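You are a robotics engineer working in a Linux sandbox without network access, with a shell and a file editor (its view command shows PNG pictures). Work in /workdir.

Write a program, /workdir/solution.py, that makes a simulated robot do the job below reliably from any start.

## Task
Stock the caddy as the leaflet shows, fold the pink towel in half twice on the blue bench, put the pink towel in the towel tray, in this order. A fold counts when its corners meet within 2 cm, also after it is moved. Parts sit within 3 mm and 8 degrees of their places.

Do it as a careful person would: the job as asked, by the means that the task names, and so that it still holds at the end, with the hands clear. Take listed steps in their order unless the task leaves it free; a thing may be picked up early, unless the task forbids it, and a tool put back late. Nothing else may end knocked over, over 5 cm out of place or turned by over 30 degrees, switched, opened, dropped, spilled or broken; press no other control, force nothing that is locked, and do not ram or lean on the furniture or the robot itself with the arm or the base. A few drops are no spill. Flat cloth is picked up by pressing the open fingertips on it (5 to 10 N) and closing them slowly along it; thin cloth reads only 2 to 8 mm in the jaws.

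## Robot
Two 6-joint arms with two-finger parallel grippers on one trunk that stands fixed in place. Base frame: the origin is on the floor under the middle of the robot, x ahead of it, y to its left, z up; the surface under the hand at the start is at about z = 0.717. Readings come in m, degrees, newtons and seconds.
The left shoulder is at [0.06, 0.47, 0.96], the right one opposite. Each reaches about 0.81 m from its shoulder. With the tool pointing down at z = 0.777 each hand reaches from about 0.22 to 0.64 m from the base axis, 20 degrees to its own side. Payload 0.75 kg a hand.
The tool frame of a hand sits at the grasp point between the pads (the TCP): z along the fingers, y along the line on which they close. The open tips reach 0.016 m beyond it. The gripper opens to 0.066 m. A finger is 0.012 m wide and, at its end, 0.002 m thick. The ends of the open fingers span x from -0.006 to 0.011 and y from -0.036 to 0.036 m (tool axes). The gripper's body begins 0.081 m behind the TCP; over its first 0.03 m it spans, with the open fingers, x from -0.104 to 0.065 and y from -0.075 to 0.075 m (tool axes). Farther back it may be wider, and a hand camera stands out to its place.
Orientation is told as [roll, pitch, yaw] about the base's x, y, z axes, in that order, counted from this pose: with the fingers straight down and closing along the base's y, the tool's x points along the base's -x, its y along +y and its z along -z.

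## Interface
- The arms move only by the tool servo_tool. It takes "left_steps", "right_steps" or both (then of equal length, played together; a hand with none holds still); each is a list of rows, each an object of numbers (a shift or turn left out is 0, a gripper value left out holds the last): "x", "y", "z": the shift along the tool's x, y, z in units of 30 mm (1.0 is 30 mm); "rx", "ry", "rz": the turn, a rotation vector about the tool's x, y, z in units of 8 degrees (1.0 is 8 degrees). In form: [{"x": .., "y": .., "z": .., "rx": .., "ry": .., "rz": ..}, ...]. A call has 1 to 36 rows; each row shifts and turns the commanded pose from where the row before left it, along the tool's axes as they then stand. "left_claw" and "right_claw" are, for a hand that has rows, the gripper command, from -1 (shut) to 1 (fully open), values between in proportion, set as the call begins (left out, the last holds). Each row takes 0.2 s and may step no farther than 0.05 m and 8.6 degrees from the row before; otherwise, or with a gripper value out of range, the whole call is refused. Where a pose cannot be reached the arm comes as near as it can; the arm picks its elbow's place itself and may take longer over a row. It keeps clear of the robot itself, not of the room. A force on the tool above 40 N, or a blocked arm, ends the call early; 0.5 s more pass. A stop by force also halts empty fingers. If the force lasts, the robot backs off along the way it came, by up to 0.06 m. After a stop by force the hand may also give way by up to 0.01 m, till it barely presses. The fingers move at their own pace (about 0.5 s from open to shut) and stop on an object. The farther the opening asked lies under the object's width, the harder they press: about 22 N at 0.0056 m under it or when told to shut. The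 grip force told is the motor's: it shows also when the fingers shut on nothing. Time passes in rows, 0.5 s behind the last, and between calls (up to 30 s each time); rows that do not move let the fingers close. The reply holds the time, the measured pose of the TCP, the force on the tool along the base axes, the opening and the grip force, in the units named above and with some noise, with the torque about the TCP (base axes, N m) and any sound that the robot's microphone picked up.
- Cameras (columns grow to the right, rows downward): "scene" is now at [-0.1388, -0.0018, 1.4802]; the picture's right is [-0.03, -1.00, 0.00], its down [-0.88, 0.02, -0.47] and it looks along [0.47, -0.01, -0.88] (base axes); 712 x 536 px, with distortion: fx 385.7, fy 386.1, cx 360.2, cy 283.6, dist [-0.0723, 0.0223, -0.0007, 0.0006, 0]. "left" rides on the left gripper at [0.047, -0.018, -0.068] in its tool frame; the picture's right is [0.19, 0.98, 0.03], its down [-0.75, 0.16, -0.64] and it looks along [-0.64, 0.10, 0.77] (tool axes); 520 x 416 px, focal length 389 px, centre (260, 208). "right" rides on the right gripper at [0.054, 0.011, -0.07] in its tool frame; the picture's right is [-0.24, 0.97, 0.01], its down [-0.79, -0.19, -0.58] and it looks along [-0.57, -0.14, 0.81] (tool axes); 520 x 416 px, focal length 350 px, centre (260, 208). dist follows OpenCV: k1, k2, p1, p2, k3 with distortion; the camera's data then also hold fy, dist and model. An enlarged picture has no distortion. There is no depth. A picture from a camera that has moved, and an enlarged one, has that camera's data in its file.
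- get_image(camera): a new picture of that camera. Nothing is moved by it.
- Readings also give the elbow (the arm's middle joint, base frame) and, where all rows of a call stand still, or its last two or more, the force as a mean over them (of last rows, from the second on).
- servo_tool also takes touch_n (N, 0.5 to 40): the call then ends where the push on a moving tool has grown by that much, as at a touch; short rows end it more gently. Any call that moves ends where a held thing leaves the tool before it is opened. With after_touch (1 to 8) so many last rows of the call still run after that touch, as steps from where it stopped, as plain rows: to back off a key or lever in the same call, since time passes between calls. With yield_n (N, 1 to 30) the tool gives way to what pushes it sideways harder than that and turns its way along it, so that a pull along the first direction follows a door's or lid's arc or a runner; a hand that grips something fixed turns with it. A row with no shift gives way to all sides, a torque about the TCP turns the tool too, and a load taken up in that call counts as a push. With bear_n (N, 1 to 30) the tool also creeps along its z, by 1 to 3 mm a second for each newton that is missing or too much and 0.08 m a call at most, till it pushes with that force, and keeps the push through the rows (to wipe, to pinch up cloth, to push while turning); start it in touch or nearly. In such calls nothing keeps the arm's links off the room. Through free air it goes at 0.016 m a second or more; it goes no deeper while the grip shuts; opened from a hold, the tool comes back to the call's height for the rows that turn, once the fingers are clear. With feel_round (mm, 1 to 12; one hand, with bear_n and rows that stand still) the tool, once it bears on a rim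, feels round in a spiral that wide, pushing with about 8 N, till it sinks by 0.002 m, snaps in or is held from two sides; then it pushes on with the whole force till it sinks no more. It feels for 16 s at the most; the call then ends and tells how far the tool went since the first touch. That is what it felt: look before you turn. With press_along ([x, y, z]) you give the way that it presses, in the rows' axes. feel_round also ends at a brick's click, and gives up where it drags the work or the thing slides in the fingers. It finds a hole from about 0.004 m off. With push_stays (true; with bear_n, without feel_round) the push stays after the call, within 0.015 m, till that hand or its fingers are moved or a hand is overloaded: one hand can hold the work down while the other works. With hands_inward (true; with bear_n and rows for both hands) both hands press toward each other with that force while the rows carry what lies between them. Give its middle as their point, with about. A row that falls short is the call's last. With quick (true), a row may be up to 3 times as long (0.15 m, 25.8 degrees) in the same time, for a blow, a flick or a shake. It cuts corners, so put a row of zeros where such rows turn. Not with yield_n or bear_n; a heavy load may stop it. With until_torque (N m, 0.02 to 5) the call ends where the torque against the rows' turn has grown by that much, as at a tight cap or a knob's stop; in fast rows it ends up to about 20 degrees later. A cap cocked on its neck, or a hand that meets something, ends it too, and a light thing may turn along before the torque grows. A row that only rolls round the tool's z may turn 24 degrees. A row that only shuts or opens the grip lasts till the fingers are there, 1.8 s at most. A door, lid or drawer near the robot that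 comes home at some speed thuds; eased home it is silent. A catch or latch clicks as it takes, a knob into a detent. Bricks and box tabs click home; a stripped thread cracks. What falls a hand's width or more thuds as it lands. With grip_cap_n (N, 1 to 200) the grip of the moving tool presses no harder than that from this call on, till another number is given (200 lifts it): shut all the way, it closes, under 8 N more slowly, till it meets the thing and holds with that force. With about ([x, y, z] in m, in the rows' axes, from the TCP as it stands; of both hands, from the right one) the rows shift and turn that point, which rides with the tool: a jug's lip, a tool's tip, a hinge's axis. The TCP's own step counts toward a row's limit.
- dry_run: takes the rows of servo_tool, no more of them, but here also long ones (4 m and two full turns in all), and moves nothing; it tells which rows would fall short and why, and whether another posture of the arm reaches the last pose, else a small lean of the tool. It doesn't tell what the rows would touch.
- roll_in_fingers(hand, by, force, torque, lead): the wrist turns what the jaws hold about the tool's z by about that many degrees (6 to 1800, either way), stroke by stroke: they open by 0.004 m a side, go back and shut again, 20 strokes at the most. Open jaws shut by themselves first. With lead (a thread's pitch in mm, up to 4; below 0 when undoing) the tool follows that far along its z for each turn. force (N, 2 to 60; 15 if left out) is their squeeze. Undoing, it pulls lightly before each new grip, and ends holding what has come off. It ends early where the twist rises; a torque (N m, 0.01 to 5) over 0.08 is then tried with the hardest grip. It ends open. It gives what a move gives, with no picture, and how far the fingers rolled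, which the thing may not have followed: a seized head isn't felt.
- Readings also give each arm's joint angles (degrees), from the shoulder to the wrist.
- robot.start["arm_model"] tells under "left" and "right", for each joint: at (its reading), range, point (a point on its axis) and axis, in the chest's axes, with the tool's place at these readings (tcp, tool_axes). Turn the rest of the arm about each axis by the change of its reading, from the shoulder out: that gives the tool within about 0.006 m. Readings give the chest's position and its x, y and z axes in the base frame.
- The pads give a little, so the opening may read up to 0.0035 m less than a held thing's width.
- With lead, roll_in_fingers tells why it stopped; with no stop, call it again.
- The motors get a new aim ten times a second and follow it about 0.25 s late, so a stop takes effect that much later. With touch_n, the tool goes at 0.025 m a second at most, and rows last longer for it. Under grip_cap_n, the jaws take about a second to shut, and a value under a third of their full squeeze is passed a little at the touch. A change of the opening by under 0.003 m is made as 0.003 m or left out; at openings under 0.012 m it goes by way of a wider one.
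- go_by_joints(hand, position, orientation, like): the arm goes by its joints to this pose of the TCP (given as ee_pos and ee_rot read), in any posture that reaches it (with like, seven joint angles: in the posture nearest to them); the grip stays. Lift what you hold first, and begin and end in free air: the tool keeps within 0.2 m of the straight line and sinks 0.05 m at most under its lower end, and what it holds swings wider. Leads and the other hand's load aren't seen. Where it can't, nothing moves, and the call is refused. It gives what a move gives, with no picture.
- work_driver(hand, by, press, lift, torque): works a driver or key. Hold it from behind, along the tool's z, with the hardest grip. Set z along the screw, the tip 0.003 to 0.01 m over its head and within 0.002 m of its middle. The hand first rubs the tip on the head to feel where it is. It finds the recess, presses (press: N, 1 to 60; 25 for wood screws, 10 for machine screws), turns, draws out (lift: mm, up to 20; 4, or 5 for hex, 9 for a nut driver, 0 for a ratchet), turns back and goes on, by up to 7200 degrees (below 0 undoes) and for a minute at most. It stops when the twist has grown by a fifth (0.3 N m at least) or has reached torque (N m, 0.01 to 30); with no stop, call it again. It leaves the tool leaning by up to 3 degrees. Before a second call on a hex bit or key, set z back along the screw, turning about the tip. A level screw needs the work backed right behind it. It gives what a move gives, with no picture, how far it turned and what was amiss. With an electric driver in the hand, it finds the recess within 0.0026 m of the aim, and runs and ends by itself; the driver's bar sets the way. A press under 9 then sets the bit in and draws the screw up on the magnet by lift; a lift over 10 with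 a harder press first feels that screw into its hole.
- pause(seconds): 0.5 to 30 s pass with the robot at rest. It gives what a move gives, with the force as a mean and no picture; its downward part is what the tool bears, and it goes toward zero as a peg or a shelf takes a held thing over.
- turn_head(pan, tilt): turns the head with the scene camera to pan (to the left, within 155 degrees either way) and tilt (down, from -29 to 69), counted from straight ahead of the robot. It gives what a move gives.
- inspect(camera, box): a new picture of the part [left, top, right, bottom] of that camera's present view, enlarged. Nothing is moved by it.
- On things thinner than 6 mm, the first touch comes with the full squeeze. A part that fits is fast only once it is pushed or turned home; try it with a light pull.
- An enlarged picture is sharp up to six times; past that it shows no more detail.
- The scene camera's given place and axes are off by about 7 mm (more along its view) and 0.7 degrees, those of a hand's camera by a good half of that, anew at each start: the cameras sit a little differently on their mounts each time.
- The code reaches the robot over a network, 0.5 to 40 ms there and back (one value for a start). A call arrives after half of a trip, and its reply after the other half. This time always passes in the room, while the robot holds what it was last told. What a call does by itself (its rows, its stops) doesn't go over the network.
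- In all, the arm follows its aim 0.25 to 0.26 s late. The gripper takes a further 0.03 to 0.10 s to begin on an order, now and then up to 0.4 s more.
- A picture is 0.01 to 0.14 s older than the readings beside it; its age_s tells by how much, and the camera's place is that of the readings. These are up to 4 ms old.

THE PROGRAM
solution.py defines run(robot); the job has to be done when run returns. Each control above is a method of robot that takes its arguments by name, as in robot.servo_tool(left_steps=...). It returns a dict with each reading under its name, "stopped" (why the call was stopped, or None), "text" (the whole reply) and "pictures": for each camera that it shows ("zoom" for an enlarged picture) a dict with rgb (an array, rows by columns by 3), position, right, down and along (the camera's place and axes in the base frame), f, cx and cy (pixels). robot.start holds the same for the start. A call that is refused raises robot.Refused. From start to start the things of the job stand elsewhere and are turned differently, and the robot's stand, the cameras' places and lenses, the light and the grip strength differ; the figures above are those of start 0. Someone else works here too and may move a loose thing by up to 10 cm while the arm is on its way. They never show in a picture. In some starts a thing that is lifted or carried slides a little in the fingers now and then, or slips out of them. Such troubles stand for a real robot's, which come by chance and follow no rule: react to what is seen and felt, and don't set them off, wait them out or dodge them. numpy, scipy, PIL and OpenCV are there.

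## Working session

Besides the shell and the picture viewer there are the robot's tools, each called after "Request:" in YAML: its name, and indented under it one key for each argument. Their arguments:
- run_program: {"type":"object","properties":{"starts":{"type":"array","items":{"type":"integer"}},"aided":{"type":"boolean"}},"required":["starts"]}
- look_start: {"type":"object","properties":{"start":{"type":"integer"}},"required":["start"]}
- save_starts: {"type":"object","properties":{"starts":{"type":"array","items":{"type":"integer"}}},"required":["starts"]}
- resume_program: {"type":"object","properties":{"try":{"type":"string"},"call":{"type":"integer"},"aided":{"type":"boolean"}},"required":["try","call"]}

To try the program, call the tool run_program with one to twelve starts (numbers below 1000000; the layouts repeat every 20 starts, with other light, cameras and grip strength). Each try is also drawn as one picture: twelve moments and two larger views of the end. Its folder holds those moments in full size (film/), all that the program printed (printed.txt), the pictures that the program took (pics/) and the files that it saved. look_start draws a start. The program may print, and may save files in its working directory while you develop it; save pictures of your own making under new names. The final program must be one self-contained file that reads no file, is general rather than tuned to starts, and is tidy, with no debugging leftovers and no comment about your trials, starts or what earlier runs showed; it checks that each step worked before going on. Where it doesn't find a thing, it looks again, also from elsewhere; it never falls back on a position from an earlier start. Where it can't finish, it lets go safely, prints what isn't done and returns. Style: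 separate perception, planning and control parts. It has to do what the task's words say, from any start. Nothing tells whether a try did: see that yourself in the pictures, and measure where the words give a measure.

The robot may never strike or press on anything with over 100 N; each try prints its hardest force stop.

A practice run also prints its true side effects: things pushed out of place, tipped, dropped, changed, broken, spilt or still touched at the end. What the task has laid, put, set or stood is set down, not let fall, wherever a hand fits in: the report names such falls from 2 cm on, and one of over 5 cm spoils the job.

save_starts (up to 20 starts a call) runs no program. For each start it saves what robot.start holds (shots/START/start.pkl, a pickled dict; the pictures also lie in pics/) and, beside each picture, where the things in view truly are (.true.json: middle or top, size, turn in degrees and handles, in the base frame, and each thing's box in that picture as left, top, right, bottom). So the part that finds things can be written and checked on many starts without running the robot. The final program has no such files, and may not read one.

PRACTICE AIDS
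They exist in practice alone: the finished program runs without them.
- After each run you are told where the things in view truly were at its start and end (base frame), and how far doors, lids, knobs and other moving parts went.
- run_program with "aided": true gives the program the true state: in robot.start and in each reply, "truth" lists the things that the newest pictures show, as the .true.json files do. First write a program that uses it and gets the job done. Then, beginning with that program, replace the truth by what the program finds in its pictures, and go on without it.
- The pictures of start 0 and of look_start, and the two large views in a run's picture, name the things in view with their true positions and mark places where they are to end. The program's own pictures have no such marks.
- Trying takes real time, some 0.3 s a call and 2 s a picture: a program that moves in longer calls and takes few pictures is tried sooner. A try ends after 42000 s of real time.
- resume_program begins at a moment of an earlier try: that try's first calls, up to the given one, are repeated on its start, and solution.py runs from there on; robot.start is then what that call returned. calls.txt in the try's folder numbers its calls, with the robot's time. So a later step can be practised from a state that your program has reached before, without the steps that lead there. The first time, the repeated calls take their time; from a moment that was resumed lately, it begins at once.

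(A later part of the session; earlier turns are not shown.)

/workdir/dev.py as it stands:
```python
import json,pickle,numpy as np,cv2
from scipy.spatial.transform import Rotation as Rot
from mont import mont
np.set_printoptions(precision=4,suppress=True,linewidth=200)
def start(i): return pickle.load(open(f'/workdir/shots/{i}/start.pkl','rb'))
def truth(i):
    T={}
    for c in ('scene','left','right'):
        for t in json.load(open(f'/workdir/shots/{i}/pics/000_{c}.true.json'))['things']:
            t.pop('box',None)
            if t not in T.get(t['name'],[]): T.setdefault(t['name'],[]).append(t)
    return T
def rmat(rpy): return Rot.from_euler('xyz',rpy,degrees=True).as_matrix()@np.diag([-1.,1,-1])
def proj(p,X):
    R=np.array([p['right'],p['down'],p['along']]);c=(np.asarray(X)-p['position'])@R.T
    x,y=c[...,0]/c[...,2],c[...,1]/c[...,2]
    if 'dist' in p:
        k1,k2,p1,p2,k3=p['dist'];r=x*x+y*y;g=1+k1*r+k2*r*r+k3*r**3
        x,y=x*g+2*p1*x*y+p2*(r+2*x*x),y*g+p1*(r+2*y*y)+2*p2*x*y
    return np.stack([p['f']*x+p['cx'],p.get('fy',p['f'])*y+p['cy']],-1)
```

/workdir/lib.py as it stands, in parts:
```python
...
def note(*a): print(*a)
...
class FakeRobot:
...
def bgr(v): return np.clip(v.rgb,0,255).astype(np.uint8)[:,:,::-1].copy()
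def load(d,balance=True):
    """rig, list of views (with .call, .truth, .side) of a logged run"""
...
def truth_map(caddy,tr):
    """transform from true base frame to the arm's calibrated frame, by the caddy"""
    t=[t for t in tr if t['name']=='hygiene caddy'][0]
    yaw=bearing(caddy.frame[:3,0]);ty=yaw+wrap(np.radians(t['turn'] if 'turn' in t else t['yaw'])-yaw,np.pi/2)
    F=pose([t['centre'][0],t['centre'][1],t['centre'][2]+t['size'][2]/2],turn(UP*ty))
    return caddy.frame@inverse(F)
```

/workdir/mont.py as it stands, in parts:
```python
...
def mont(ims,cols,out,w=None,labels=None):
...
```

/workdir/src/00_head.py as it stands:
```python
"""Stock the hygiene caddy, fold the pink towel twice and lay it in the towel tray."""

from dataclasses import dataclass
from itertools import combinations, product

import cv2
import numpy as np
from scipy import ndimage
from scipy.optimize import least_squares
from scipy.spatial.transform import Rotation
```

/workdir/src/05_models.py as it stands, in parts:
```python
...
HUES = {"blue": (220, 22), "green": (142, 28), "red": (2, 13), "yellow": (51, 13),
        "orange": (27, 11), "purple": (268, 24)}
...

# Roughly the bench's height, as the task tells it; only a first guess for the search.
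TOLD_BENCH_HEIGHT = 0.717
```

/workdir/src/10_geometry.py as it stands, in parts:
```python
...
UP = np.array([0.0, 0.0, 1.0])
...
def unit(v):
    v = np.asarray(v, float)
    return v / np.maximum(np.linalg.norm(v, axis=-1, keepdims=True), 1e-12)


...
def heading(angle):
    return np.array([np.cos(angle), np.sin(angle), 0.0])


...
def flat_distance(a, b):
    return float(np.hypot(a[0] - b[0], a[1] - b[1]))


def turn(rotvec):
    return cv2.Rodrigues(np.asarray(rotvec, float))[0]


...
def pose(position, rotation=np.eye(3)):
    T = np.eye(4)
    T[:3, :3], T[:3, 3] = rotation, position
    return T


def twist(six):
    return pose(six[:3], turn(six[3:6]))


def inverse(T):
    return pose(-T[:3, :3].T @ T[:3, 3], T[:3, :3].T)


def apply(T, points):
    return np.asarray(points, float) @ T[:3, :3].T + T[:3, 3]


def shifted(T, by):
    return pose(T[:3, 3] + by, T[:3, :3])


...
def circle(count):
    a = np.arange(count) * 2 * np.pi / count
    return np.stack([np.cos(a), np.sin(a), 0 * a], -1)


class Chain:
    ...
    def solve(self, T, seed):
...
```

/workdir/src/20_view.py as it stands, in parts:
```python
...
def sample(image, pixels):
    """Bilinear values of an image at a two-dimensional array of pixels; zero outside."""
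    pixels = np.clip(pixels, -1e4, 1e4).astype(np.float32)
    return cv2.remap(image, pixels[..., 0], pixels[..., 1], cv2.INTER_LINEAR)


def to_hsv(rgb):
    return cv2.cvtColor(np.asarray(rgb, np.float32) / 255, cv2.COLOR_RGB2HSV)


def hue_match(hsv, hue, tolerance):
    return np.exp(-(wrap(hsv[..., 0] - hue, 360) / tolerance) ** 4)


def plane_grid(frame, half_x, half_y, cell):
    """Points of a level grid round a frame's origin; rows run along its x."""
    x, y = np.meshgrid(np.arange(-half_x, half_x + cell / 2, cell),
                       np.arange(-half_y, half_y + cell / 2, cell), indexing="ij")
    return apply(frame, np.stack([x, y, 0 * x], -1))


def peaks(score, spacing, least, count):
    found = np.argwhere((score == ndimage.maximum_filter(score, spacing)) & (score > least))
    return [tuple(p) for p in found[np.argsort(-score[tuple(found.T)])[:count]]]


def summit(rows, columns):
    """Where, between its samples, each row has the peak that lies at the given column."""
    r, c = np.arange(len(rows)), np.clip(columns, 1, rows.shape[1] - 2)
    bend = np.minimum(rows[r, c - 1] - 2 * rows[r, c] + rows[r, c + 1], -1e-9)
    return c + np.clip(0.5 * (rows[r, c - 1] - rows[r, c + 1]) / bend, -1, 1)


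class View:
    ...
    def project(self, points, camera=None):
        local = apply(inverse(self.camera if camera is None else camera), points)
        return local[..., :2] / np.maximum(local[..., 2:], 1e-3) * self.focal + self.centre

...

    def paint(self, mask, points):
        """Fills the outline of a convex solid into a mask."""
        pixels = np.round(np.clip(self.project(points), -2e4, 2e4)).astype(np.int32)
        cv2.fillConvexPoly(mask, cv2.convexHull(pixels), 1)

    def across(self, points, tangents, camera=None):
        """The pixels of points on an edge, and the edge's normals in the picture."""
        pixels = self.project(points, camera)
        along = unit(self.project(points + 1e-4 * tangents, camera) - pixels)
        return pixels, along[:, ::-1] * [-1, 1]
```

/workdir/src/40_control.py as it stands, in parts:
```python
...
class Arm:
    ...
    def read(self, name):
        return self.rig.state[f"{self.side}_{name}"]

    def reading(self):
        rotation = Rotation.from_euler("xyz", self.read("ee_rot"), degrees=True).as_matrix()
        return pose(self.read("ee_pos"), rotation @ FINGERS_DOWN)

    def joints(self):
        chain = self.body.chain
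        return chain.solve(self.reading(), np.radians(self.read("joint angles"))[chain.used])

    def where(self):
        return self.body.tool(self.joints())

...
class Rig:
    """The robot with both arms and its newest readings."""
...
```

View /workdir/tmp/m2.png

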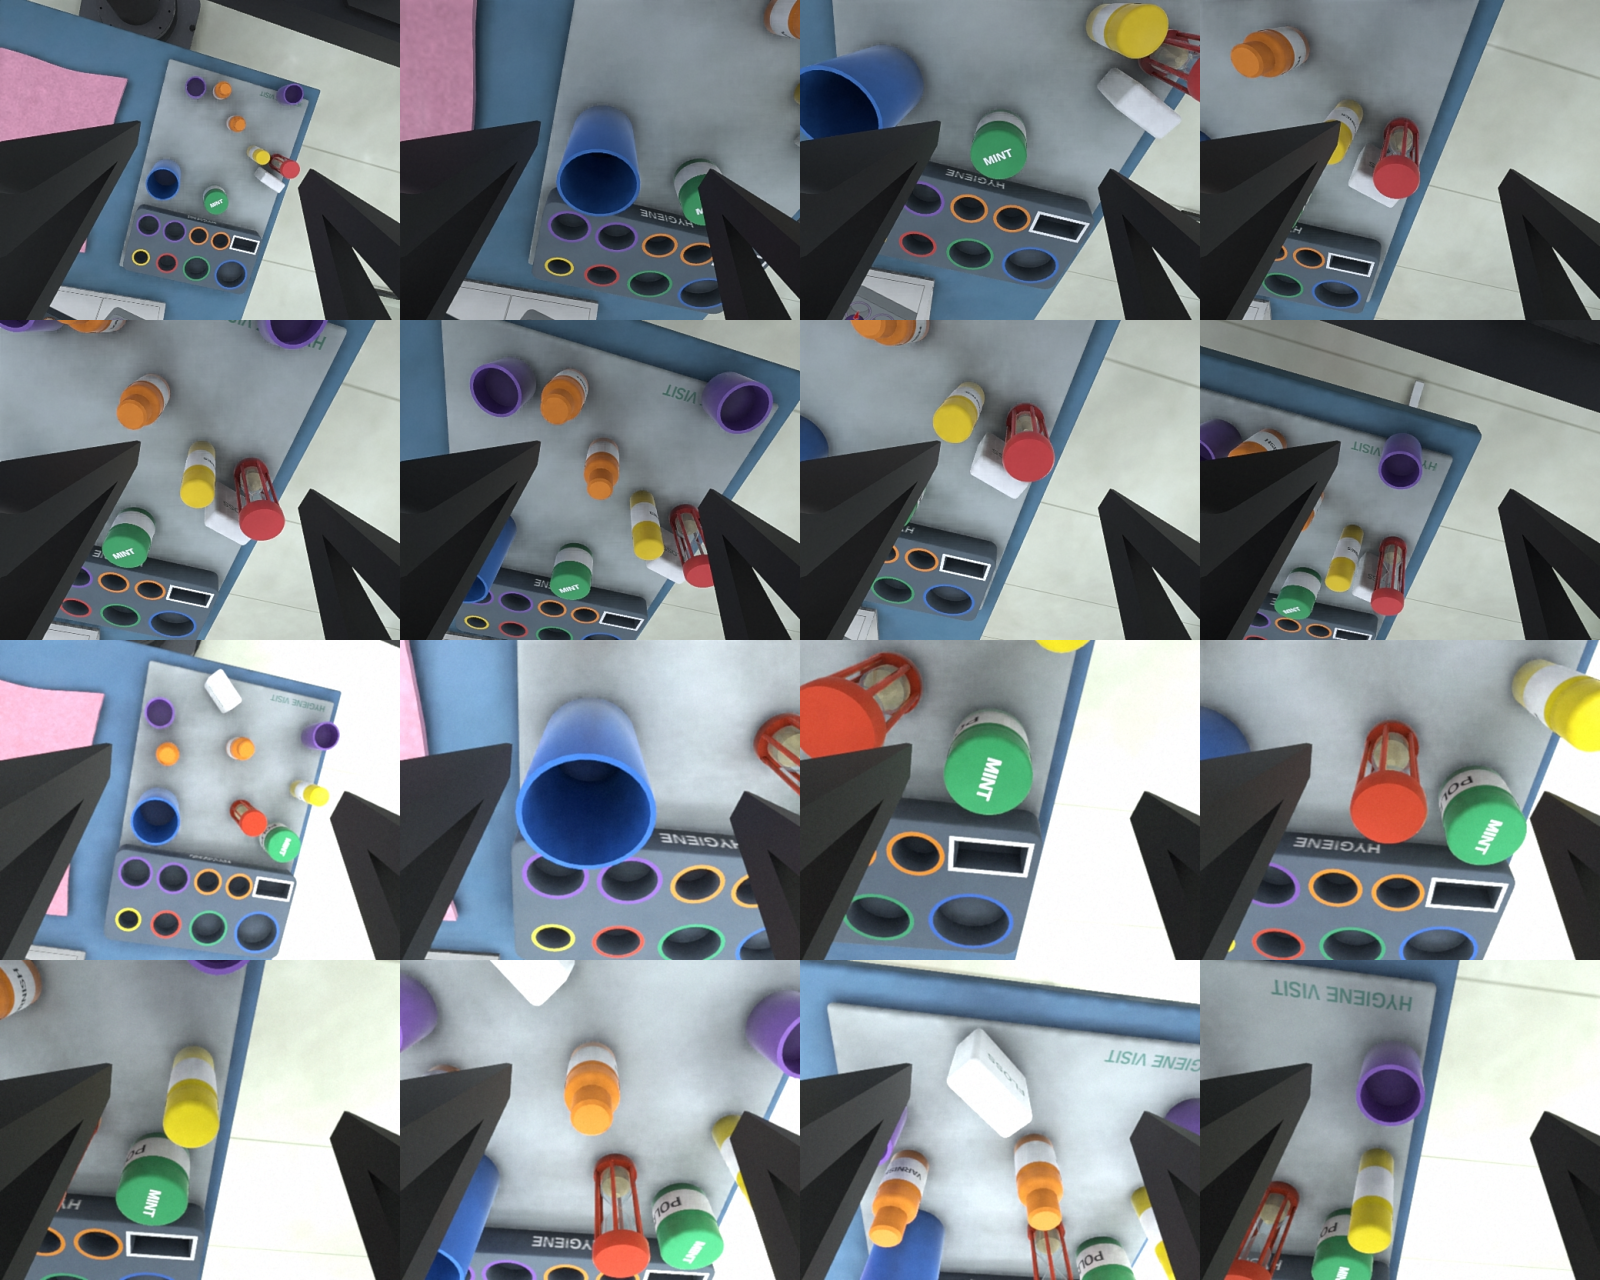

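```bash
cd /workdir && cat >> lib.py <<'E'
def replay(L,side='left'):
    """(call number, call, reply, commanded joints, read joints) for each servo call"""
    rig=Rig(FakeRobot(L['start']));arm=getattr(rig,side);C=arm.reading();out=[]
    for i,(name,k,r) in enumerate(L['calls']):
        if name!='servo_tool' or side+'_steps' not in k: continue
        for w in k[side+'_steps']: C=C@twist(np.r_[np.array([w[a] for a in 'xyz'])*.03,np.radians([w['r'+a]*8 for a in 'xyz'])])
        rig.state=r;q=arm.joints();out.append((i+1,k,r,arm.body.chain.solve(C,q),q))
        if r['stopped'] or 'out of reach' in r['text']: C=arm.reading()
    return out
E
cat > tmp/a.py <<'E'
import sys; sys.path.insert(0,'/workdir')
from lib import *
np.set_printoptions(precision=2,suppress=True,linewidth=200,formatter={'float':lambda x:'%5.2f'%x})
L=pickle.load(open('runs/008_start10/log.pkl','rb'));R=replay(L)
for a,b in list(zip(R,R[1:]))[10:45]:
    n=len(b[1]['left_steps'])
    print(n,'dcmd',np.degrees(b[3]-a[3]),'dq',np.degrees(b[4]-a[4]),'cmd-q',np.degrees(b[3]-b[4]))
E
python3 tmp/a.py
```

```text
10 dcmd [11.99 37.98 -16.71  0.06 -20.28 51.39] dq [11.06 37.65 -17.18 -0.14 -19.97 51.11] cmd-q [ 0.41 -0.01  0.70  0.22 -0.12 -0.07]
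2 dcmd [ 0.26 -0.07  0.26  0.03  0.05  0.08] dq [ 0.33  0.11  0.04 -0.02  0.21 -0.06] cmd-q [ 0.34 -0.20  0.92  0.27 -0.27  0.08]
2 dcmd [ 0.01 -0.11  0.14  0.02  0.02  0.15] dq [-0.03 -0.01  0.31  0.08  0.01 -0.08] cmd-q [ 0.39 -0.29  0.75  0.21 -0.26  0.31]
2 dcmd [ 0.01 -0.12 -0.09  0.02 -0.01  0.16] dq [ 0.00  0.01  0.15  0.00 -0.16  0.10] cmd-q [ 0.40 -0.43  0.52  0.23 -0.11  0.37]
2 dcmd [ 0.01 -0.17 -0.13  0.02  0.00  0.08] dq [ 0.15  0.01  0.03 -0.04  0.10  0.17] cmd-q [ 0.27 -0.61  0.36  0.28 -0.21  0.28]
2 dcmd [-0.09 -0.16 -0.19  0.01 -0.02 -0.00] dq [ 0.05 -0.03 -0.01  0.04 -0.10  0.02] cmd-q [ 0.13 -0.74  0.19  0.25 -0.12  0.26]
2 dcmd [-0.14 -0.16 -0.14  0.01 -0.00 -0.05] dq [-0.01 -0.03  0.04  0.11 -0.07  0.02] cmd-q [ 0.01 -0.87  0.01  0.15 -0.06  0.19]
6 dcmd [-13.67 -2.19  4.86 -0.01 -1.80 -13.82] dq [-13.26 -3.31  4.81  0.46 -2.35 -13.32] cmd-q [-0.40  0.25  0.06 -0.33  0.50 -0.31]
2 dcmd [-0.27 -0.06  0.07 -0.04  0.06 -0.38] dq [ 0.02  0.08 -0.01 -0.13  0.60 -0.01] cmd-q [-0.69  0.12  0.15 -0.24 -0.04 -0.68]
2 dcmd [-0.25  0.00 -0.16 -0.03 -0.02 -0.28] dq [-0.38  0.06  0.03 -0.09  0.03 -0.32] cmd-q [-0.56  0.06 -0.04 -0.17 -0.10 -0.64]
2 dcmd [ 0.08 -0.03 -0.20 -0.00 -0.03 -0.00] dq [-0.11  0.03 -0.00  0.12 -0.37 -0.28] cmd-q [-0.37 -0.00 -0.23 -0.29  0.25 -0.36]
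2 dcmd [ 0.12 -0.11 -0.06 -0.00  0.03  0.11] dq [ 0.05 -0.02  0.03 -0.12  0.02  0.12] cmd-q [-0.29 -0.10 -0.32 -0.18  0.27 -0.38]
2 dcmd [ 0.13 -0.10 -0.08  0.00  0.03  0.11] dq [-0.07  0.03 -0.09  0.11  0.35 -0.14] cmd-q [-0.09 -0.23 -0.31 -0.29 -0.05 -0.13]
2 dcmd [ 0.14 -0.05 -0.15 -0.00 -0.02  0.13] dq [ 0.00 -0.07  0.11  0.01 -0.35  0.00] cmd-q [ 0.05 -0.21 -0.57 -0.30  0.28 -0.00]
7 dcmd [-12.09 -14.67 22.04 -0.01 -6.49 -11.79] dq [-11.49 -14.88 21.09  0.03 -6.44 -11.67] cmd-q [-0.55 -0.01  0.38 -0.34  0.23 -0.13]
2 dcmd [-0.37 -0.13  0.16 -0.04  0.07 -0.22] dq [-0.51 -0.05  0.12  0.01  0.03 -0.31] cmd-q [-0.42 -0.09  0.42 -0.38  0.27 -0.04]
2 dcmd [ 0.01 -0.10  0.07 -0.01  0.05 -0.04] dq [ 0.00  0.00  0.00  0.00  0.00  0.00] cmd-q [-0.41 -0.19  0.49 -0.39  0.32 -0.08]
2 dcmd [ 0.01 -0.10  0.07 -0.01  0.05 -0.04] dq [ 0.03 -0.00  0.03 -0.12  0.08  0.12] cmd-q [-0.43 -0.29  0.52 -0.28  0.30 -0.24]
2 dcmd [ 0.03 -0.09  0.01 -0.01  0.04 -0.02] dq [ 0.00 -0.01  0.16  0.03  0.06 -0.02] cmd-q [-0.40 -0.37  0.38 -0.31  0.28 -0.24]
2 dcmd [ 0.02 -0.09 -0.12 -0.01  0.01 -0.03] dq [-0.11 -0.01  0.02  0.04  0.29 -0.14] cmd-q [-0.27 -0.45  0.25 -0.35  0.00 -0.13]
2 dcmd [ 0.09 -0.04 -0.23 -0.00 -0.04  0.03] dq [ 0.01  0.02  0.02 -0.04 -0.34 -0.06] cmd-q [-0.19 -0.52 -0.01 -0.31  0.31 -0.03]
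5 dcmd [ 9.76  0.75 -0.20  0.01 -0.14  9.65] dq [ 9.62 -0.60 -0.52 -0.32  0.56  9.74] cmd-q [-0.05  0.83  0.31  0.02 -0.39 -0.12]
2 dcmd [-0.13  0.39 -0.01 -0.00 -0.09 -0.02] dq [-0.05  0.55  0.11  0.06 -0.47 -0.09] cmd-q [-0.13  0.67  0.19 -0.05 -0.01 -0.05]
2 dcmd [-0.12  0.03  0.01 -0.00  0.01 -0.01] dq [ 0.00  0.02  0.03 -0.00 -0.05  0.01] cmd-q [-0.25  0.69  0.17 -0.05  0.05 -0.07]
2 dcmd [-0.12  0.02  0.00 -0.00  0.02 -0.01] dq [ 0.00  0.00  0.00  0.00  0.00  0.00] cmd-q [-0.37  0.70  0.17 -0.05  0.06 -0.08]
2 dcmd [-0.12  0.02  0.00 -0.00  0.02 -0.01] dq [-0.03  0.21  0.04  0.01  0.17  0.16] cmd-q [-0.46  0.51  0.13 -0.07 -0.08 -0.25]
2 dcmd [-0.10 -0.07 -0.11 -0.01  0.00 -0.13] dq [ 0.04  0.04 -0.04 -0.02  0.32  0.05] cmd-q [-0.60  0.40  0.06 -0.05 -0.40 -0.44]
2 dcmd [-0.12 -0.04 -0.20 -0.01 -0.04 -0.15] dq [-0.37  0.01 -0.05  0.18 -0.21 -0.59] cmd-q [-0.35  0.35 -0.09 -0.23 -0.23  0.01]
5 dcmd [12.69 -3.35  4.03  0.02 -0.64 12.31] dq [11.92 -3.11  3.78 -0.31 -1.24 12.16] cmd-q [ 0.41  0.11  0.16  0.10  0.37  0.15]
2 dcmd [ 0.26 -0.09  0.06  0.03  0.07  0.23] dq [ 0.13 -0.01  0.01  0.00 -0.00  0.03] cmd-q [ 0.54  0.03  0.21  0.13  0.44  0.35]
2 dcmd [ 0.16 -0.09  0.05  0.02  0.07  0.22] dq [ 0.11  0.02 -0.05  0.01  0.25  0.10] cmd-q [ 0.60 -0.08  0.31  0.15  0.25  0.47]
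2 dcmd [ 0.08 -0.06 -0.00  0.02  0.03  0.15] dq [ 0.27  0.00 -0.00  0.01  0.00  0.27] cmd-q [ 0.41 -0.15  0.31  0.16  0.28  0.36]
2 dcmd [-0.13 -0.06 -0.00  0.00  0.03 -0.03] dq [ 0.00  0.00  0.00  0.00  0.00  0.00] cmd-q [ 0.28 -0.21  0.31  0.16  0.31  0.33]
2 dcmd [-0.13 -0.06 -0.00  0.00  0.03 -0.03] dq [-0.02  0.01 -0.01  0.00  0.22 -0.03] cmd-q [ 0.18 -0.29  0.32  0.16  0.11  0.33]
2 dcmd [-0.11 -0.04 -0.07  0.00 -0.00 -0.01] dq [ 0.03 -0.01  0.01 -0.05 -0.09  0.37] cmd-q [ 0.03 -0.31  0.23  0.22  0.19 -0.05]
```

```bash
cd /workdir && python3 - <<'E'
s=open('src/05_models.py').read()
s=s.replace('''# Roughly the bench's height''','''

@dataclass(frozen=True)
class Kind:
    """A kind of part.

    Its profile runs from the foot up: height and radius in millimetres, and what the side
    shows below that height. The radius is laid round a core rectangle with these half sides."""
    name: str
    colour: str
    count: int
    profile: tuple
    core: tuple = (0, 0)


PAINT, LABEL, GLASS = 1, 0, 2
TUB = Kind("polish tub", "green", 1, ((0, 18.5, PAINT), (1.5, 20, PAINT), (7, 20, PAINT),
                                      (26, 20, LABEL), (40.5, 20, PAINT), (42, 18.5, PAINT)))
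BEAKER = Kind("mouthwash beaker", "blue", 1, ((0, 23.5, PAINT), (1.5, 25, PAINT), (72, 25, PAINT)))
TUBE = Kind("microbrush tube", "yellow", 1, ((0, 9.5, PAINT), (1.5, 11, PAINT), (19, 11, PAINT),
                                             (43, 11, LABEL), (62.5, 11, PAINT), (64, 9.5, PAINT)))
TIMER = Kind("brushing timer", "red", 1, ((0, 13, PAINT), (1.5, 14.5, PAINT), (8, 14.5, PAINT),
                                          (62, 14.5, GLASS), (68.5, 14.5, PAINT), (70, 13, PAINT)))
BOTTLE = Kind("varnish bottle", "orange", 2, ((0, 11, PAINT), (1.5, 12.5, PAINT), (8, 12.5, PAINT),
                                              (29, 12.5, LABEL), (41, 12.5, PAINT), (43, 11, PAINT),
                                              (43, 8, PAINT), (58.5, 8, PAINT), (60, 6.5, PAINT)))
FLOSS = Kind("floss dispenser", "white", 1, ((0, 1, PAINT), (1.5, 2.5, PAINT), (44.5, 2.5, PAINT),
                                             (46, 1, PAINT)), (6.5, 17.5))
POT = Kind("mixing pot", "purple", 2, ((0, 14.5, PAINT), (1.5, 16, PAINT), (36, 16, PAINT)))
# The leaflet's steps.
STOCKING_ORDER = (TUB, BEAKER, TUBE, TIMER, BOTTLE, FLOSS, POT)

# Roughly the bench's height''')
open('src/05_models.py','w').write(s)
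E
cat > src/24_parts.py <<'E'
# ======================================================================
# Perception: the parts
# ======================================================================

@dataclass(eq=False)
class Part:
    """A part; its frame lies in the middle of its foot."""
    kind: Kind
    scale: float
    frame: np.ndarray

    @property
    def foot(self):
        return self.frame[:3, 3]

    @property
    def height(self):
        return self.kind.profile[-1][0] * self.scale / 1000

    def at(self, frame):
        return Part(self.kind, self.scale, frame)

    def hoops(self):
        """Points round the part at each height of its profile, in its own frame."""
        core, outward = cross_section(self.kind.core)
        return np.array([core + radius * outward + height * UP
                         for height, radius, _ in self.kind.profile]) * self.scale / 1000

    def hull(self):
        return apply(self.frame, self.hoops()).reshape(-1, 3)


@lru_cache(None)
def cross_section(half_sides):
    """Points round a core rectangle, or a core point, and the way outward from each."""
    if not any(half_sides):
        return np.zeros((60, 3)), circle(60)
    corners = np.array([[1, -1, 0], [1, 1, 0], [-1, 1, 0], [-1, -1, 0]]) * [*half_sides, 0]
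    core, angles = [], []
    for side in range(4):
        end = corners[(side + 1) % 4]
        core += [*np.linspace(corners[side], end, 8 if side % 2 else 14), end, end, end]
        angles += [side] * (8 if side % 2 else 14) + [side + 0.25, side + 0.5, side + 0.75]
    return np.array(core), np.array([heading(a * np.pi / 2) for a in angles])


@lru_cache(None)
def paint_axis(colour):
    """The direction in RGB along which a colour stands out."""
    if colour == "white":
        return unit(np.ones(3))
    pure = cv2.cvtColor(np.float32([[[HUES[colour][0], 1, 1]]]), cv2.COLOR_HSV2RGB)[0, 0]
    return unit(pure - pure.mean())


def likeness(hsv, colour):
    """From zero to one: how much a pixel looks like a part of this colour."""
    if colour == "white":
        return np.clip((0.3 - hsv[..., 1]) / 0.1, 0, 1) * np.clip(hsv[..., 2] / 0.15 - 1, 0, 1)
    least = 0.4 if colour == "blue" else 0.2
    return (hue_match(hsv, HUES[colour][0], 1.2 * HUES[colour][1])
            * np.clip((hsv[..., 1] - least) / 0.2, 0, 1) * (hsv[..., 2] > 0.08))


def expected_edges(part, view):
    """Points and tangents (part frame) where the part's colour would end, seen from this view."""
    hoops = part.hoops()
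    outward = cross_section(part.kind.core)[1]
    around = np.cross(UP, outward)
    eye = apply(inverse(part.frame), view.camera[:3, 3])
    normals = [-UP + 0 * outward, *np.cross(around, np.diff(hoops, axis=0)), UP + 0 * outward]
    faces = [((eye - hoop) * normal).sum(1) > 0 for hoop, normal in zip([*hoops, hoops[-1]], normals)]
    shows = [look for _, _, look in part.kind.profile] + [PAINT]
    painted = [face & (look == PAINT) for face, look in zip(faces, shows)]
    points, tangents = [], []
    for level, hoop in enumerate(hoops):
        ends = painted[level] != painted[level + 1]
        points.append(hoop[ends])
        tangents.append(around[ends])
        if level and shows[level] == PAINT:
            for n in np.flatnonzero(faces[level] != np.roll(faces[level], 1)):
                rise = hoop[n] - hoops[level - 1, n]
                count = int(rise[2] / 0.0025)
                points.append(hoop[n] - rise * (np.arange(count)[:, None] + 0.5) / max(count, 1))
                tangents.append(np.tile(unit(rise), (count, 1)))
    return np.concatenate(points), np.concatenate(tangents)


def sketch(part, view, others):
    """What each pixel should show: the part's paint, something else, or nothing certain."""
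    drawing = np.full(view.clear.shape, LABEL, np.uint8)
    hoops = apply(part.frame, part.hoops())
    eye = view.camera[:3, 3]
    levels = sorted(range(1, len(hoops)),
                    key=lambda n: -np.linalg.norm(hoops[n - 1:n + 1].mean((0, 1)) - eye))
    nearer = [o for o in others if flat_distance(o.foot, eye) < flat_distance(part.foot, eye)]
    for other in others:
        view.paint(drawing, other.hull(), GLASS)
    for level in levels:
        view.paint(drawing, hoops[level - 1:level + 1].reshape(-1, 3), part.kind.profile[level][2])
    for other in nearer:
        view.paint(drawing, other.hull(), GLASS)
    drawing[view.clear == 0] = GLASS
    return drawing


def pick(image, pixels):
    """The nearest pixels of an image; outside it, those of its border."""
    u, v = np.moveaxis(np.round(np.clip(pixels, 0, np.subtract(image.shape[1::-1], 1))), -1, 0)
    return image[v.astype(int), u.astype(int)]


def trace_part(part, view, others, span):
    """Edge points (part frame) found within span metres, their pixels and normals, and how
    many were looked for."""
    points, tangents = expected_edges(part, view)
    pixels, normals = view.across(apply(part.frame, points), tangents @ part.frame[:3, :3].T)
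    drawing = sketch(part, view, others)
    behind, ahead = pick(drawing, pixels - 3 * normals), pick(drawing, pixels + 3 * normals)
    normals = np.where((ahead == PAINT)[:, None], -normals, normals)
    seen = behind + ahead == PAINT + LABEL
    points, pixels, normals = points[seen], pixels[seen], normals[seen]
    if not len(points):
        return points, pixels, normals, 0
    reach = 1.5 + span * view.focal / np.linalg.norm(part.foot - view.camera[:3, 3])
    steps = np.arange(-reach - 4, reach + 4, 0.5)
    rgb = sample(view.rgb, pixels[:, None] + normals[:, None] * steps[:, None])
    fall = -ndimage.gaussian_filter1d(rgb @ paint_axis(part.kind.colour), 2, axis=1, order=1)
    inside = np.roll(likeness(to_hsv(rgb), part.kind.colour), 6, axis=1)
    at = (fall * inside * np.exp(-0.5 * (steps / reach) ** 2))[:, 8:-8].argmax(1) + 8
    rows = np.arange(len(at))
    good = ((fall[rows, at] > 0.9) & (inside[rows, at] > 0.3)
            & (fall[rows, at] >= np.maximum(fall[rows, at - 2], fall[rows, at + 2])))
    pixels = pixels + normals * (steps[0] + 0.5 * summit(fall, at))[:, None]
    return points[good], pixels[good], normals[good], len(points)


def fit_part(part, views, freedom, others=(), spans=(0.005, 0.002, 0.001)):
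    """Moves a part (freedom: the likely shift and turn along its own axes) onto its edges.

    Returns the fitted part, the number of edge points that agree and the number looked for."""
    freedom, start, z = np.asarray(freedom, float), part.frame, np.zeros(6)
    middle = pose(UP * part.height * 0.75)

    def frame_for(z):
        return start @ middle @ twist(z * freedom) @ inverse(middle)

    for span in spans:
        traces = [trace_part(part, view, others, span) for view in views]

        def misses(z):
            return np.concatenate([
                ((view.project(apply(frame_for(z), points)) - pixels) * normals).sum(1)
                / (0.3 + 0.15 * span * view.focal / np.linalg.norm(start[:3, 3] - view.camera[:3, 3]))
                for view, (points, pixels, normals, _) in zip(views, traces)])

        z = least_squares(lambda z: np.r_[misses(z), np.tile(z, 4)], z, loss="cauchy",
                          f_scale=1.5, xtol=1e-3, ftol=1e-4).x
        part = part.at(frame_for(z))
    return part, int(np.sum(np.abs(misses(z)) < 2.5)), sum(trace[3] for trace in traces)


def standing_freedom(kind):
    return [0.01, 0.01, 0.001, 0, 0, 0.3 if any(kind.core) else 0]


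def round_top_candidates(kind, scale, views, grid, cell):
    """Frames of the likeliest upright places of a round part; the grid lies at its top's height."""
    pixels = [view.project(grid) for view in views]
    weights = sum(sample(view.clear, p) for view, p in zip(views, pixels))
    alike = sum(sample(likeness(view.hsv, kind.colour) * view.hsv[..., 1] * view.clear, p)
                for view, p in zip(views, pixels)) / np.maximum(weights, 1.5)
    radius = kind.profile[-2][1] * scale / 1000
    steps = np.arange(-20, 21) * cell
    distance = np.hypot(*np.meshgrid(steps, steps))
    disc, around = 1.0 * (distance < radius), 1.0 * (abs(distance - radius - 0.005) < 0.004)
    score = cv2.filter2D(alike ** 2, -1, disc / disc.sum() - around / around.sum())
    return [pose(grid[p]) for p in peaks(score, 9, 0.01, kind.count + 2)]


def white_top_candidates(kind, scale, views, grid, cell, others):
    """The same for the white box, whose top is lighter than what lies on each of its sides."""
    layers = []
    for view in views:
        hidden = 1 - view.clear
        for other in others:
            view.paint(hidden, other.hull())
        pixels = view.project(grid)
        light = np.log(sample(view.rgb.min(2), pixels) + 20)
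        layers.append(np.ma.masked_where(sample(1 - hidden, pixels) < 0.99, light))
    light = np.ma.stack(layers).min(0)
    known = np.float32(~np.ma.getmaskarray(light))
    light = np.float32(light.filled(0))
    half = (np.array(kind.core) + kind.profile[-1][1]) * scale / 1000
    steps = np.arange(-16, 17) * cell
    offsets = np.stack([*np.meshgrid(steps, steps, indexing="ij"), np.zeros((33, 33))], -1)

    def mean(area):
        cover = cv2.filter2D(known, -1, area / area.sum())
        return np.where(cover > 0.3, cv2.filter2D(light, -1, area / area.sum()) / (cover + 1e-6), np.nan)

    angles, scores = np.radians(np.arange(0, 180, 10)), []
    for angle in angles:
        local = (offsets @ turn(UP * angle))[..., :2]
        within = np.abs(local) < half
        sides = [mean(within[..., 1 - axis] & (abs(sign * local[..., axis] - half[axis] - 0.005) < 0.003))
                 for axis, sign in product((0, 1), (-1, 1))]
        ends = [mean(within.all(-1) & (sign * local[..., 1] > 0)) for sign in (-1, 1)]
        steps_up = np.clip(np.minimum(*ends) - np.array(sides), -0.1, 0.25)
        scores.append(np.nan_to_num(steps_up).mean(0) + np.nan_to_num(np.fmin.reduce(steps_up)))
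    best = np.argmax(scores, 0)
    return [pose(grid[p], turn(UP * angles[best[p]])) for p in peaks(np.max(scores, 0), 9, 0.02, 4)]


def find_parts(views, caddy, wanted, known=()):
    """The wanted kinds of parts (a kind may be listed twice) that stand on the board."""
    parts, cell = [], 0.002
    for kind in sorted(set(wanted), key=lambda k: (k.colour == "white", -k.profile[-1][0])):
        height = kind.profile[-1][0] * caddy.scale / 1000
        centre = caddy.frame @ pose([-0.16, 0.0, caddy.board_height + height - caddy.top])
        grid = plane_grid(pose(centre[:3, 3]), 0.26, 0.26, cell)
        others = [*known, *parts]
        if kind.colour == "white":
            tops = white_top_candidates(kind, caddy.scale, views, grid, cell, others)
        else:
            tops = round_top_candidates(kind, caddy.scale, views, grid, cell)
        fits = [fit_part(Part(kind, caddy.scale, shifted(top, -UP * height)), views,
                         standing_freedom(kind), others) for top in tops]
        note(kind.name, [(f[1], f[2]) for f in fits])
        missing = wanted.count(kind)
        for part, agree, sought in sorted(fits, key=lambda fit: -fit[1] / (fit[2] + 40)):
            if (missing and agree > 0.4 * (sought + 40)
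                    and all(flat_distance(part.foot, o.foot) > 0.018 for o in [*known, *parts])):
                parts.append(part)
                missing -= 1
    return parts


E
sed -i 's/^from itertools import/from functools import lru_cache\nfrom itertools import/' src/00_head.py
sed -i 's/def paint(self, mask, points):/def paint(self, mask, points, value=1):/; s/cv2.convexHull(pixels), 1)/cv2.convexHull(pixels), value)/' src/20_view.py
cat > tmp/a.py <<'E'
import sys; sys.path.insert(0,'/workdir')
from lib import *
import time
for d in ('0','10','14'):
    rig,V,caddy,L=load('runs/008_start'+d)
    M=truth_map(caddy,L['start']['truth']);T=truth(int(d))
    t0=time.time()
    parts=find_parts(V[7:11],caddy,[k for k in STOCKING_ORDER for _ in range(k.count)]);print(time.time()-t0)
    for p in parts:
        e=min([p.foot-apply(M,[*t['centre'][:2],t['foot_top_z'][0]]) for t in T[p.kind.name]],key=np.linalg.norm)
        q,a,n=fit_part(p,V[:11],[.01,.01,.01,0,0,.3*any(p.kind.core)],[o for o in parts if o is not p])
        print(p.kind.name,(e*1e3).round(1),((q.foot-p.foot+e)*1e3).round(1),round((q.foot[2]-caddy.board_height)*1e3,1),a,n)
E
python3 tmp/a.py
```

```text
mouthwash beaker [(260, 403), (12, 227), (39, 352)]
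brushing timer [(180, 187), (10, 180)]
microbrush tube [(219, 254), (35, 495)]
varnish bottle [(283, 340), (336, 399), (42, 424), (22, 396)]
polish tub [(239, 303), (28, 304), (8, 319)]
mixing pot [(213, 273), (107, 187), (11, 328), (44, 278)]
floss dispenser [(332, 352), (336, 352), (333, 352), (336, 352)]
2.278183937072754
mouthwash beaker [ 0.9 -0.4  0.8] [ 1.1 -0.5  0.6] 1.2 355 545
brushing timer [-0.2 -0.9 -0.3] [ 0.1 -0.8 -0.7] 0.0 319 337
microbrush tube [-0.7 -1.   0.2] [-0.7 -1.1  0.4] 1.1 222 254
varnish bottle [ 0.4 -1.6  1.2] [ 0.4 -1.6  1.3] 2.0 338 401
varnish bottle [ 2.  -1.4  0.6] [ 2.  -1.4  0.6] 1.3 282 341
polish tub [-0.2 -1.2 -0.4] [-0.1 -1.2 -0.3] 0.3 265 332
mixing pot [ 1.1 -2.1  2.3] [ 1.1 -2.1  2.4] 3.0 211 273
mixing pot [-0.1 -1.5 -0.2] [-0.1 -1.7  0.4] 1.0 106 187
floss dispenser [ 0.9 -1.2  0. ] [ 0.9 -1.3  0.1] 0.8 351 366
mouthwash beaker [(272, 394), (33, 246)]
brushing timer [(137, 137)]
microbrush tube [(290, 379), (14, 441)]
varnish bottle [(363, 482), (355, 500), (60, 418), (57, 380)]
polish tub [(257, 326), (8, 216)]
mixing pot [(247, 308), (239, 267), (9, 344), (68, 306)]
floss dispenser [(18, 176), (33, 176), (237, 244), (236, 243)]
2.211106061935425
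mouthwash beaker [ 0.2 -0.2 -0. ] [ 0.  -0.  -0.1] 0.1 539 866
brushing timer [-0.4 -0.9 -3.1] [-0.6 -1.1 -2.3] -2.1 146 148
microbrush tube [-0.2 -1.  -1.8] [-0.3 -1.  -1.3] -1.1 410 552
varnish bottle [ 0.2 -1.7 -0.9] [ 0.2 -1.7 -1.5] -1.3 340 465
varnish bottle [-0.2 -1.  -1.4] [-0.3 -1.  -1.4] -1.2 433 591
polish tub [ 0.6 -0.4 -1.6] [ 0.3 -0.2 -1.3] -1.1 686 861
mixing pot [ 1.  -1.  -0.9] [ 1.  -1.  -1.4] -1.2 252 285
mixing pot [-0.3 -1.5 -1.3] [-0.3 -1.5 -1.4] -1.2 246 308
floss dispenser [ 0.3 -0.7 -2.7] [-0.1 -0.7 -1.8] -1.6 434 464
mouthwash beaker [(223, 428)]
brushing timer [(174, 183), (4, 128), (38, 136)]
microbrush tube [(316, 370), (44, 363), (41, 450)]
varnish bottle [(301, 432), (244, 343), (30, 373), (21, 390)]
polish tub [(254, 323), (11, 306)]
mixing pot [(131, 217), (182, 223), (8, 257), (7, 272)]
floss dispenser [(368, 368), (368, 368), (368, 368), (249, 368)]
2.216712236404419
mouthwash beaker [ 2.2 -2.5 -0.3] [ 1.7 -2.3  0.3] 0.1 334 655
brushing timer [ 0.8 -2.5 -1.7] [ 0.5 -2.3 -1.4] -1.5 227 265
microbrush tube [ 0.1 -2.2 -1.8] [ 0.1 -2.2 -1.7] -1.9 331 385
varnish bottle [ 0.7 -3.  -0.9] [ 0.7 -3.  -1. ] -1.1 298 434
varnish bottle [ 2.3 -3.  -0.9] [ 2.4 -3.  -1. ] -1.2 247 342
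polish tub [ 0.4 -2.  -1.2] [ 0.  -1.9 -0.8] -0.9 461 585
mixing pot [ 2.1 -3.9  0.9] [ 2.2 -3.9  1.5] 1.3 185 223
mixing pot [-0.2 -4.1 -2.1] [-0.2 -4.1 -2.3] -2.4 129 217
floss dispenser [ 1.2 -4.4 -2. ] [ 1.2 -4.4 -2.1] -2.2 368 368
```

```bash
cd /workdir && cat >> lib.py <<'E'
def show_fit(part,v,others=(),size=400,span=.001,margin=.25):
    px=v.project(part.hull());c=(px.max(0)+px.min(0))/2;w=(px.max(0)-px.min(0)).max()*(1+margin);k=size/w
    A=np.array([[k,0,size/2-k*c[0]],[0,k,size/2-k*c[1]]]);im=cv2.warpAffine(bgr(v),A,(size,size),flags=cv2.INTER_CUBIC)
    f=lambda p:tuple(np.round(A@[*p,1]).astype(int).tolist())
    for p in v.project(apply(part.frame,expected_edges(part,v)[0])): cv2.circle(im,f(p),1,(255,255,0),-1)
    for p in trace_part(part,v,others,span)[1]: cv2.circle(im,f(p),1,(255,0,255),-1)
    return im
E
cat > tmp/a.py <<'E'
import sys; sys.path.insert(0,'/workdir')
from lib import *
import lib; lib.note=lambda *a:0
rig,V,caddy,L=load('runs/008_start0')
parts=find_parts(V[7:11],caddy,[k for k in STOCKING_ORDER for _ in range(k.count)])
Z=[v for v in V if v.focal>600];ims=[]
for v,k in zip(Z,(BEAKER,TUB,TIMER,TUBE,BOTTLE,FLOSS,POT)):
    p=min([p for p in parts if p.kind==k],key=lambda p:np.linalg.norm(v.project(p.foot)-v.centre));o=[o for o in parts if o is not p]
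    q,a,n=fit_part(p,[v],standing_freedom(k),o);print(k.name,a,n,(q.foot-p.foot)*1e3)
    ims.append(show_fit(q,v,o,480))
mont(ims,4,'tmp/m2.png')
E
python3 tmp/a.py
```

```text
mouthwash beaker 30 84 [ 0.0666 -0.2939 -0.4406]
polish tub 74 108 [ 0.3067 -0.4883  0.7053]
brushing timer 43 48 [ 0.6553 -0.9942  0.3296]
microbrush tube 110 122 [ 0.2602 -0.5926  0.4256]
varnish bottle 16 16 [ 0.0477 -0.5977  0.0016]
floss dispenser 72 88 [ 0.7215 -1.4511 -0.3596]
mixing pot 7 14 [-1.3353  1.3142 -0.0308]
```

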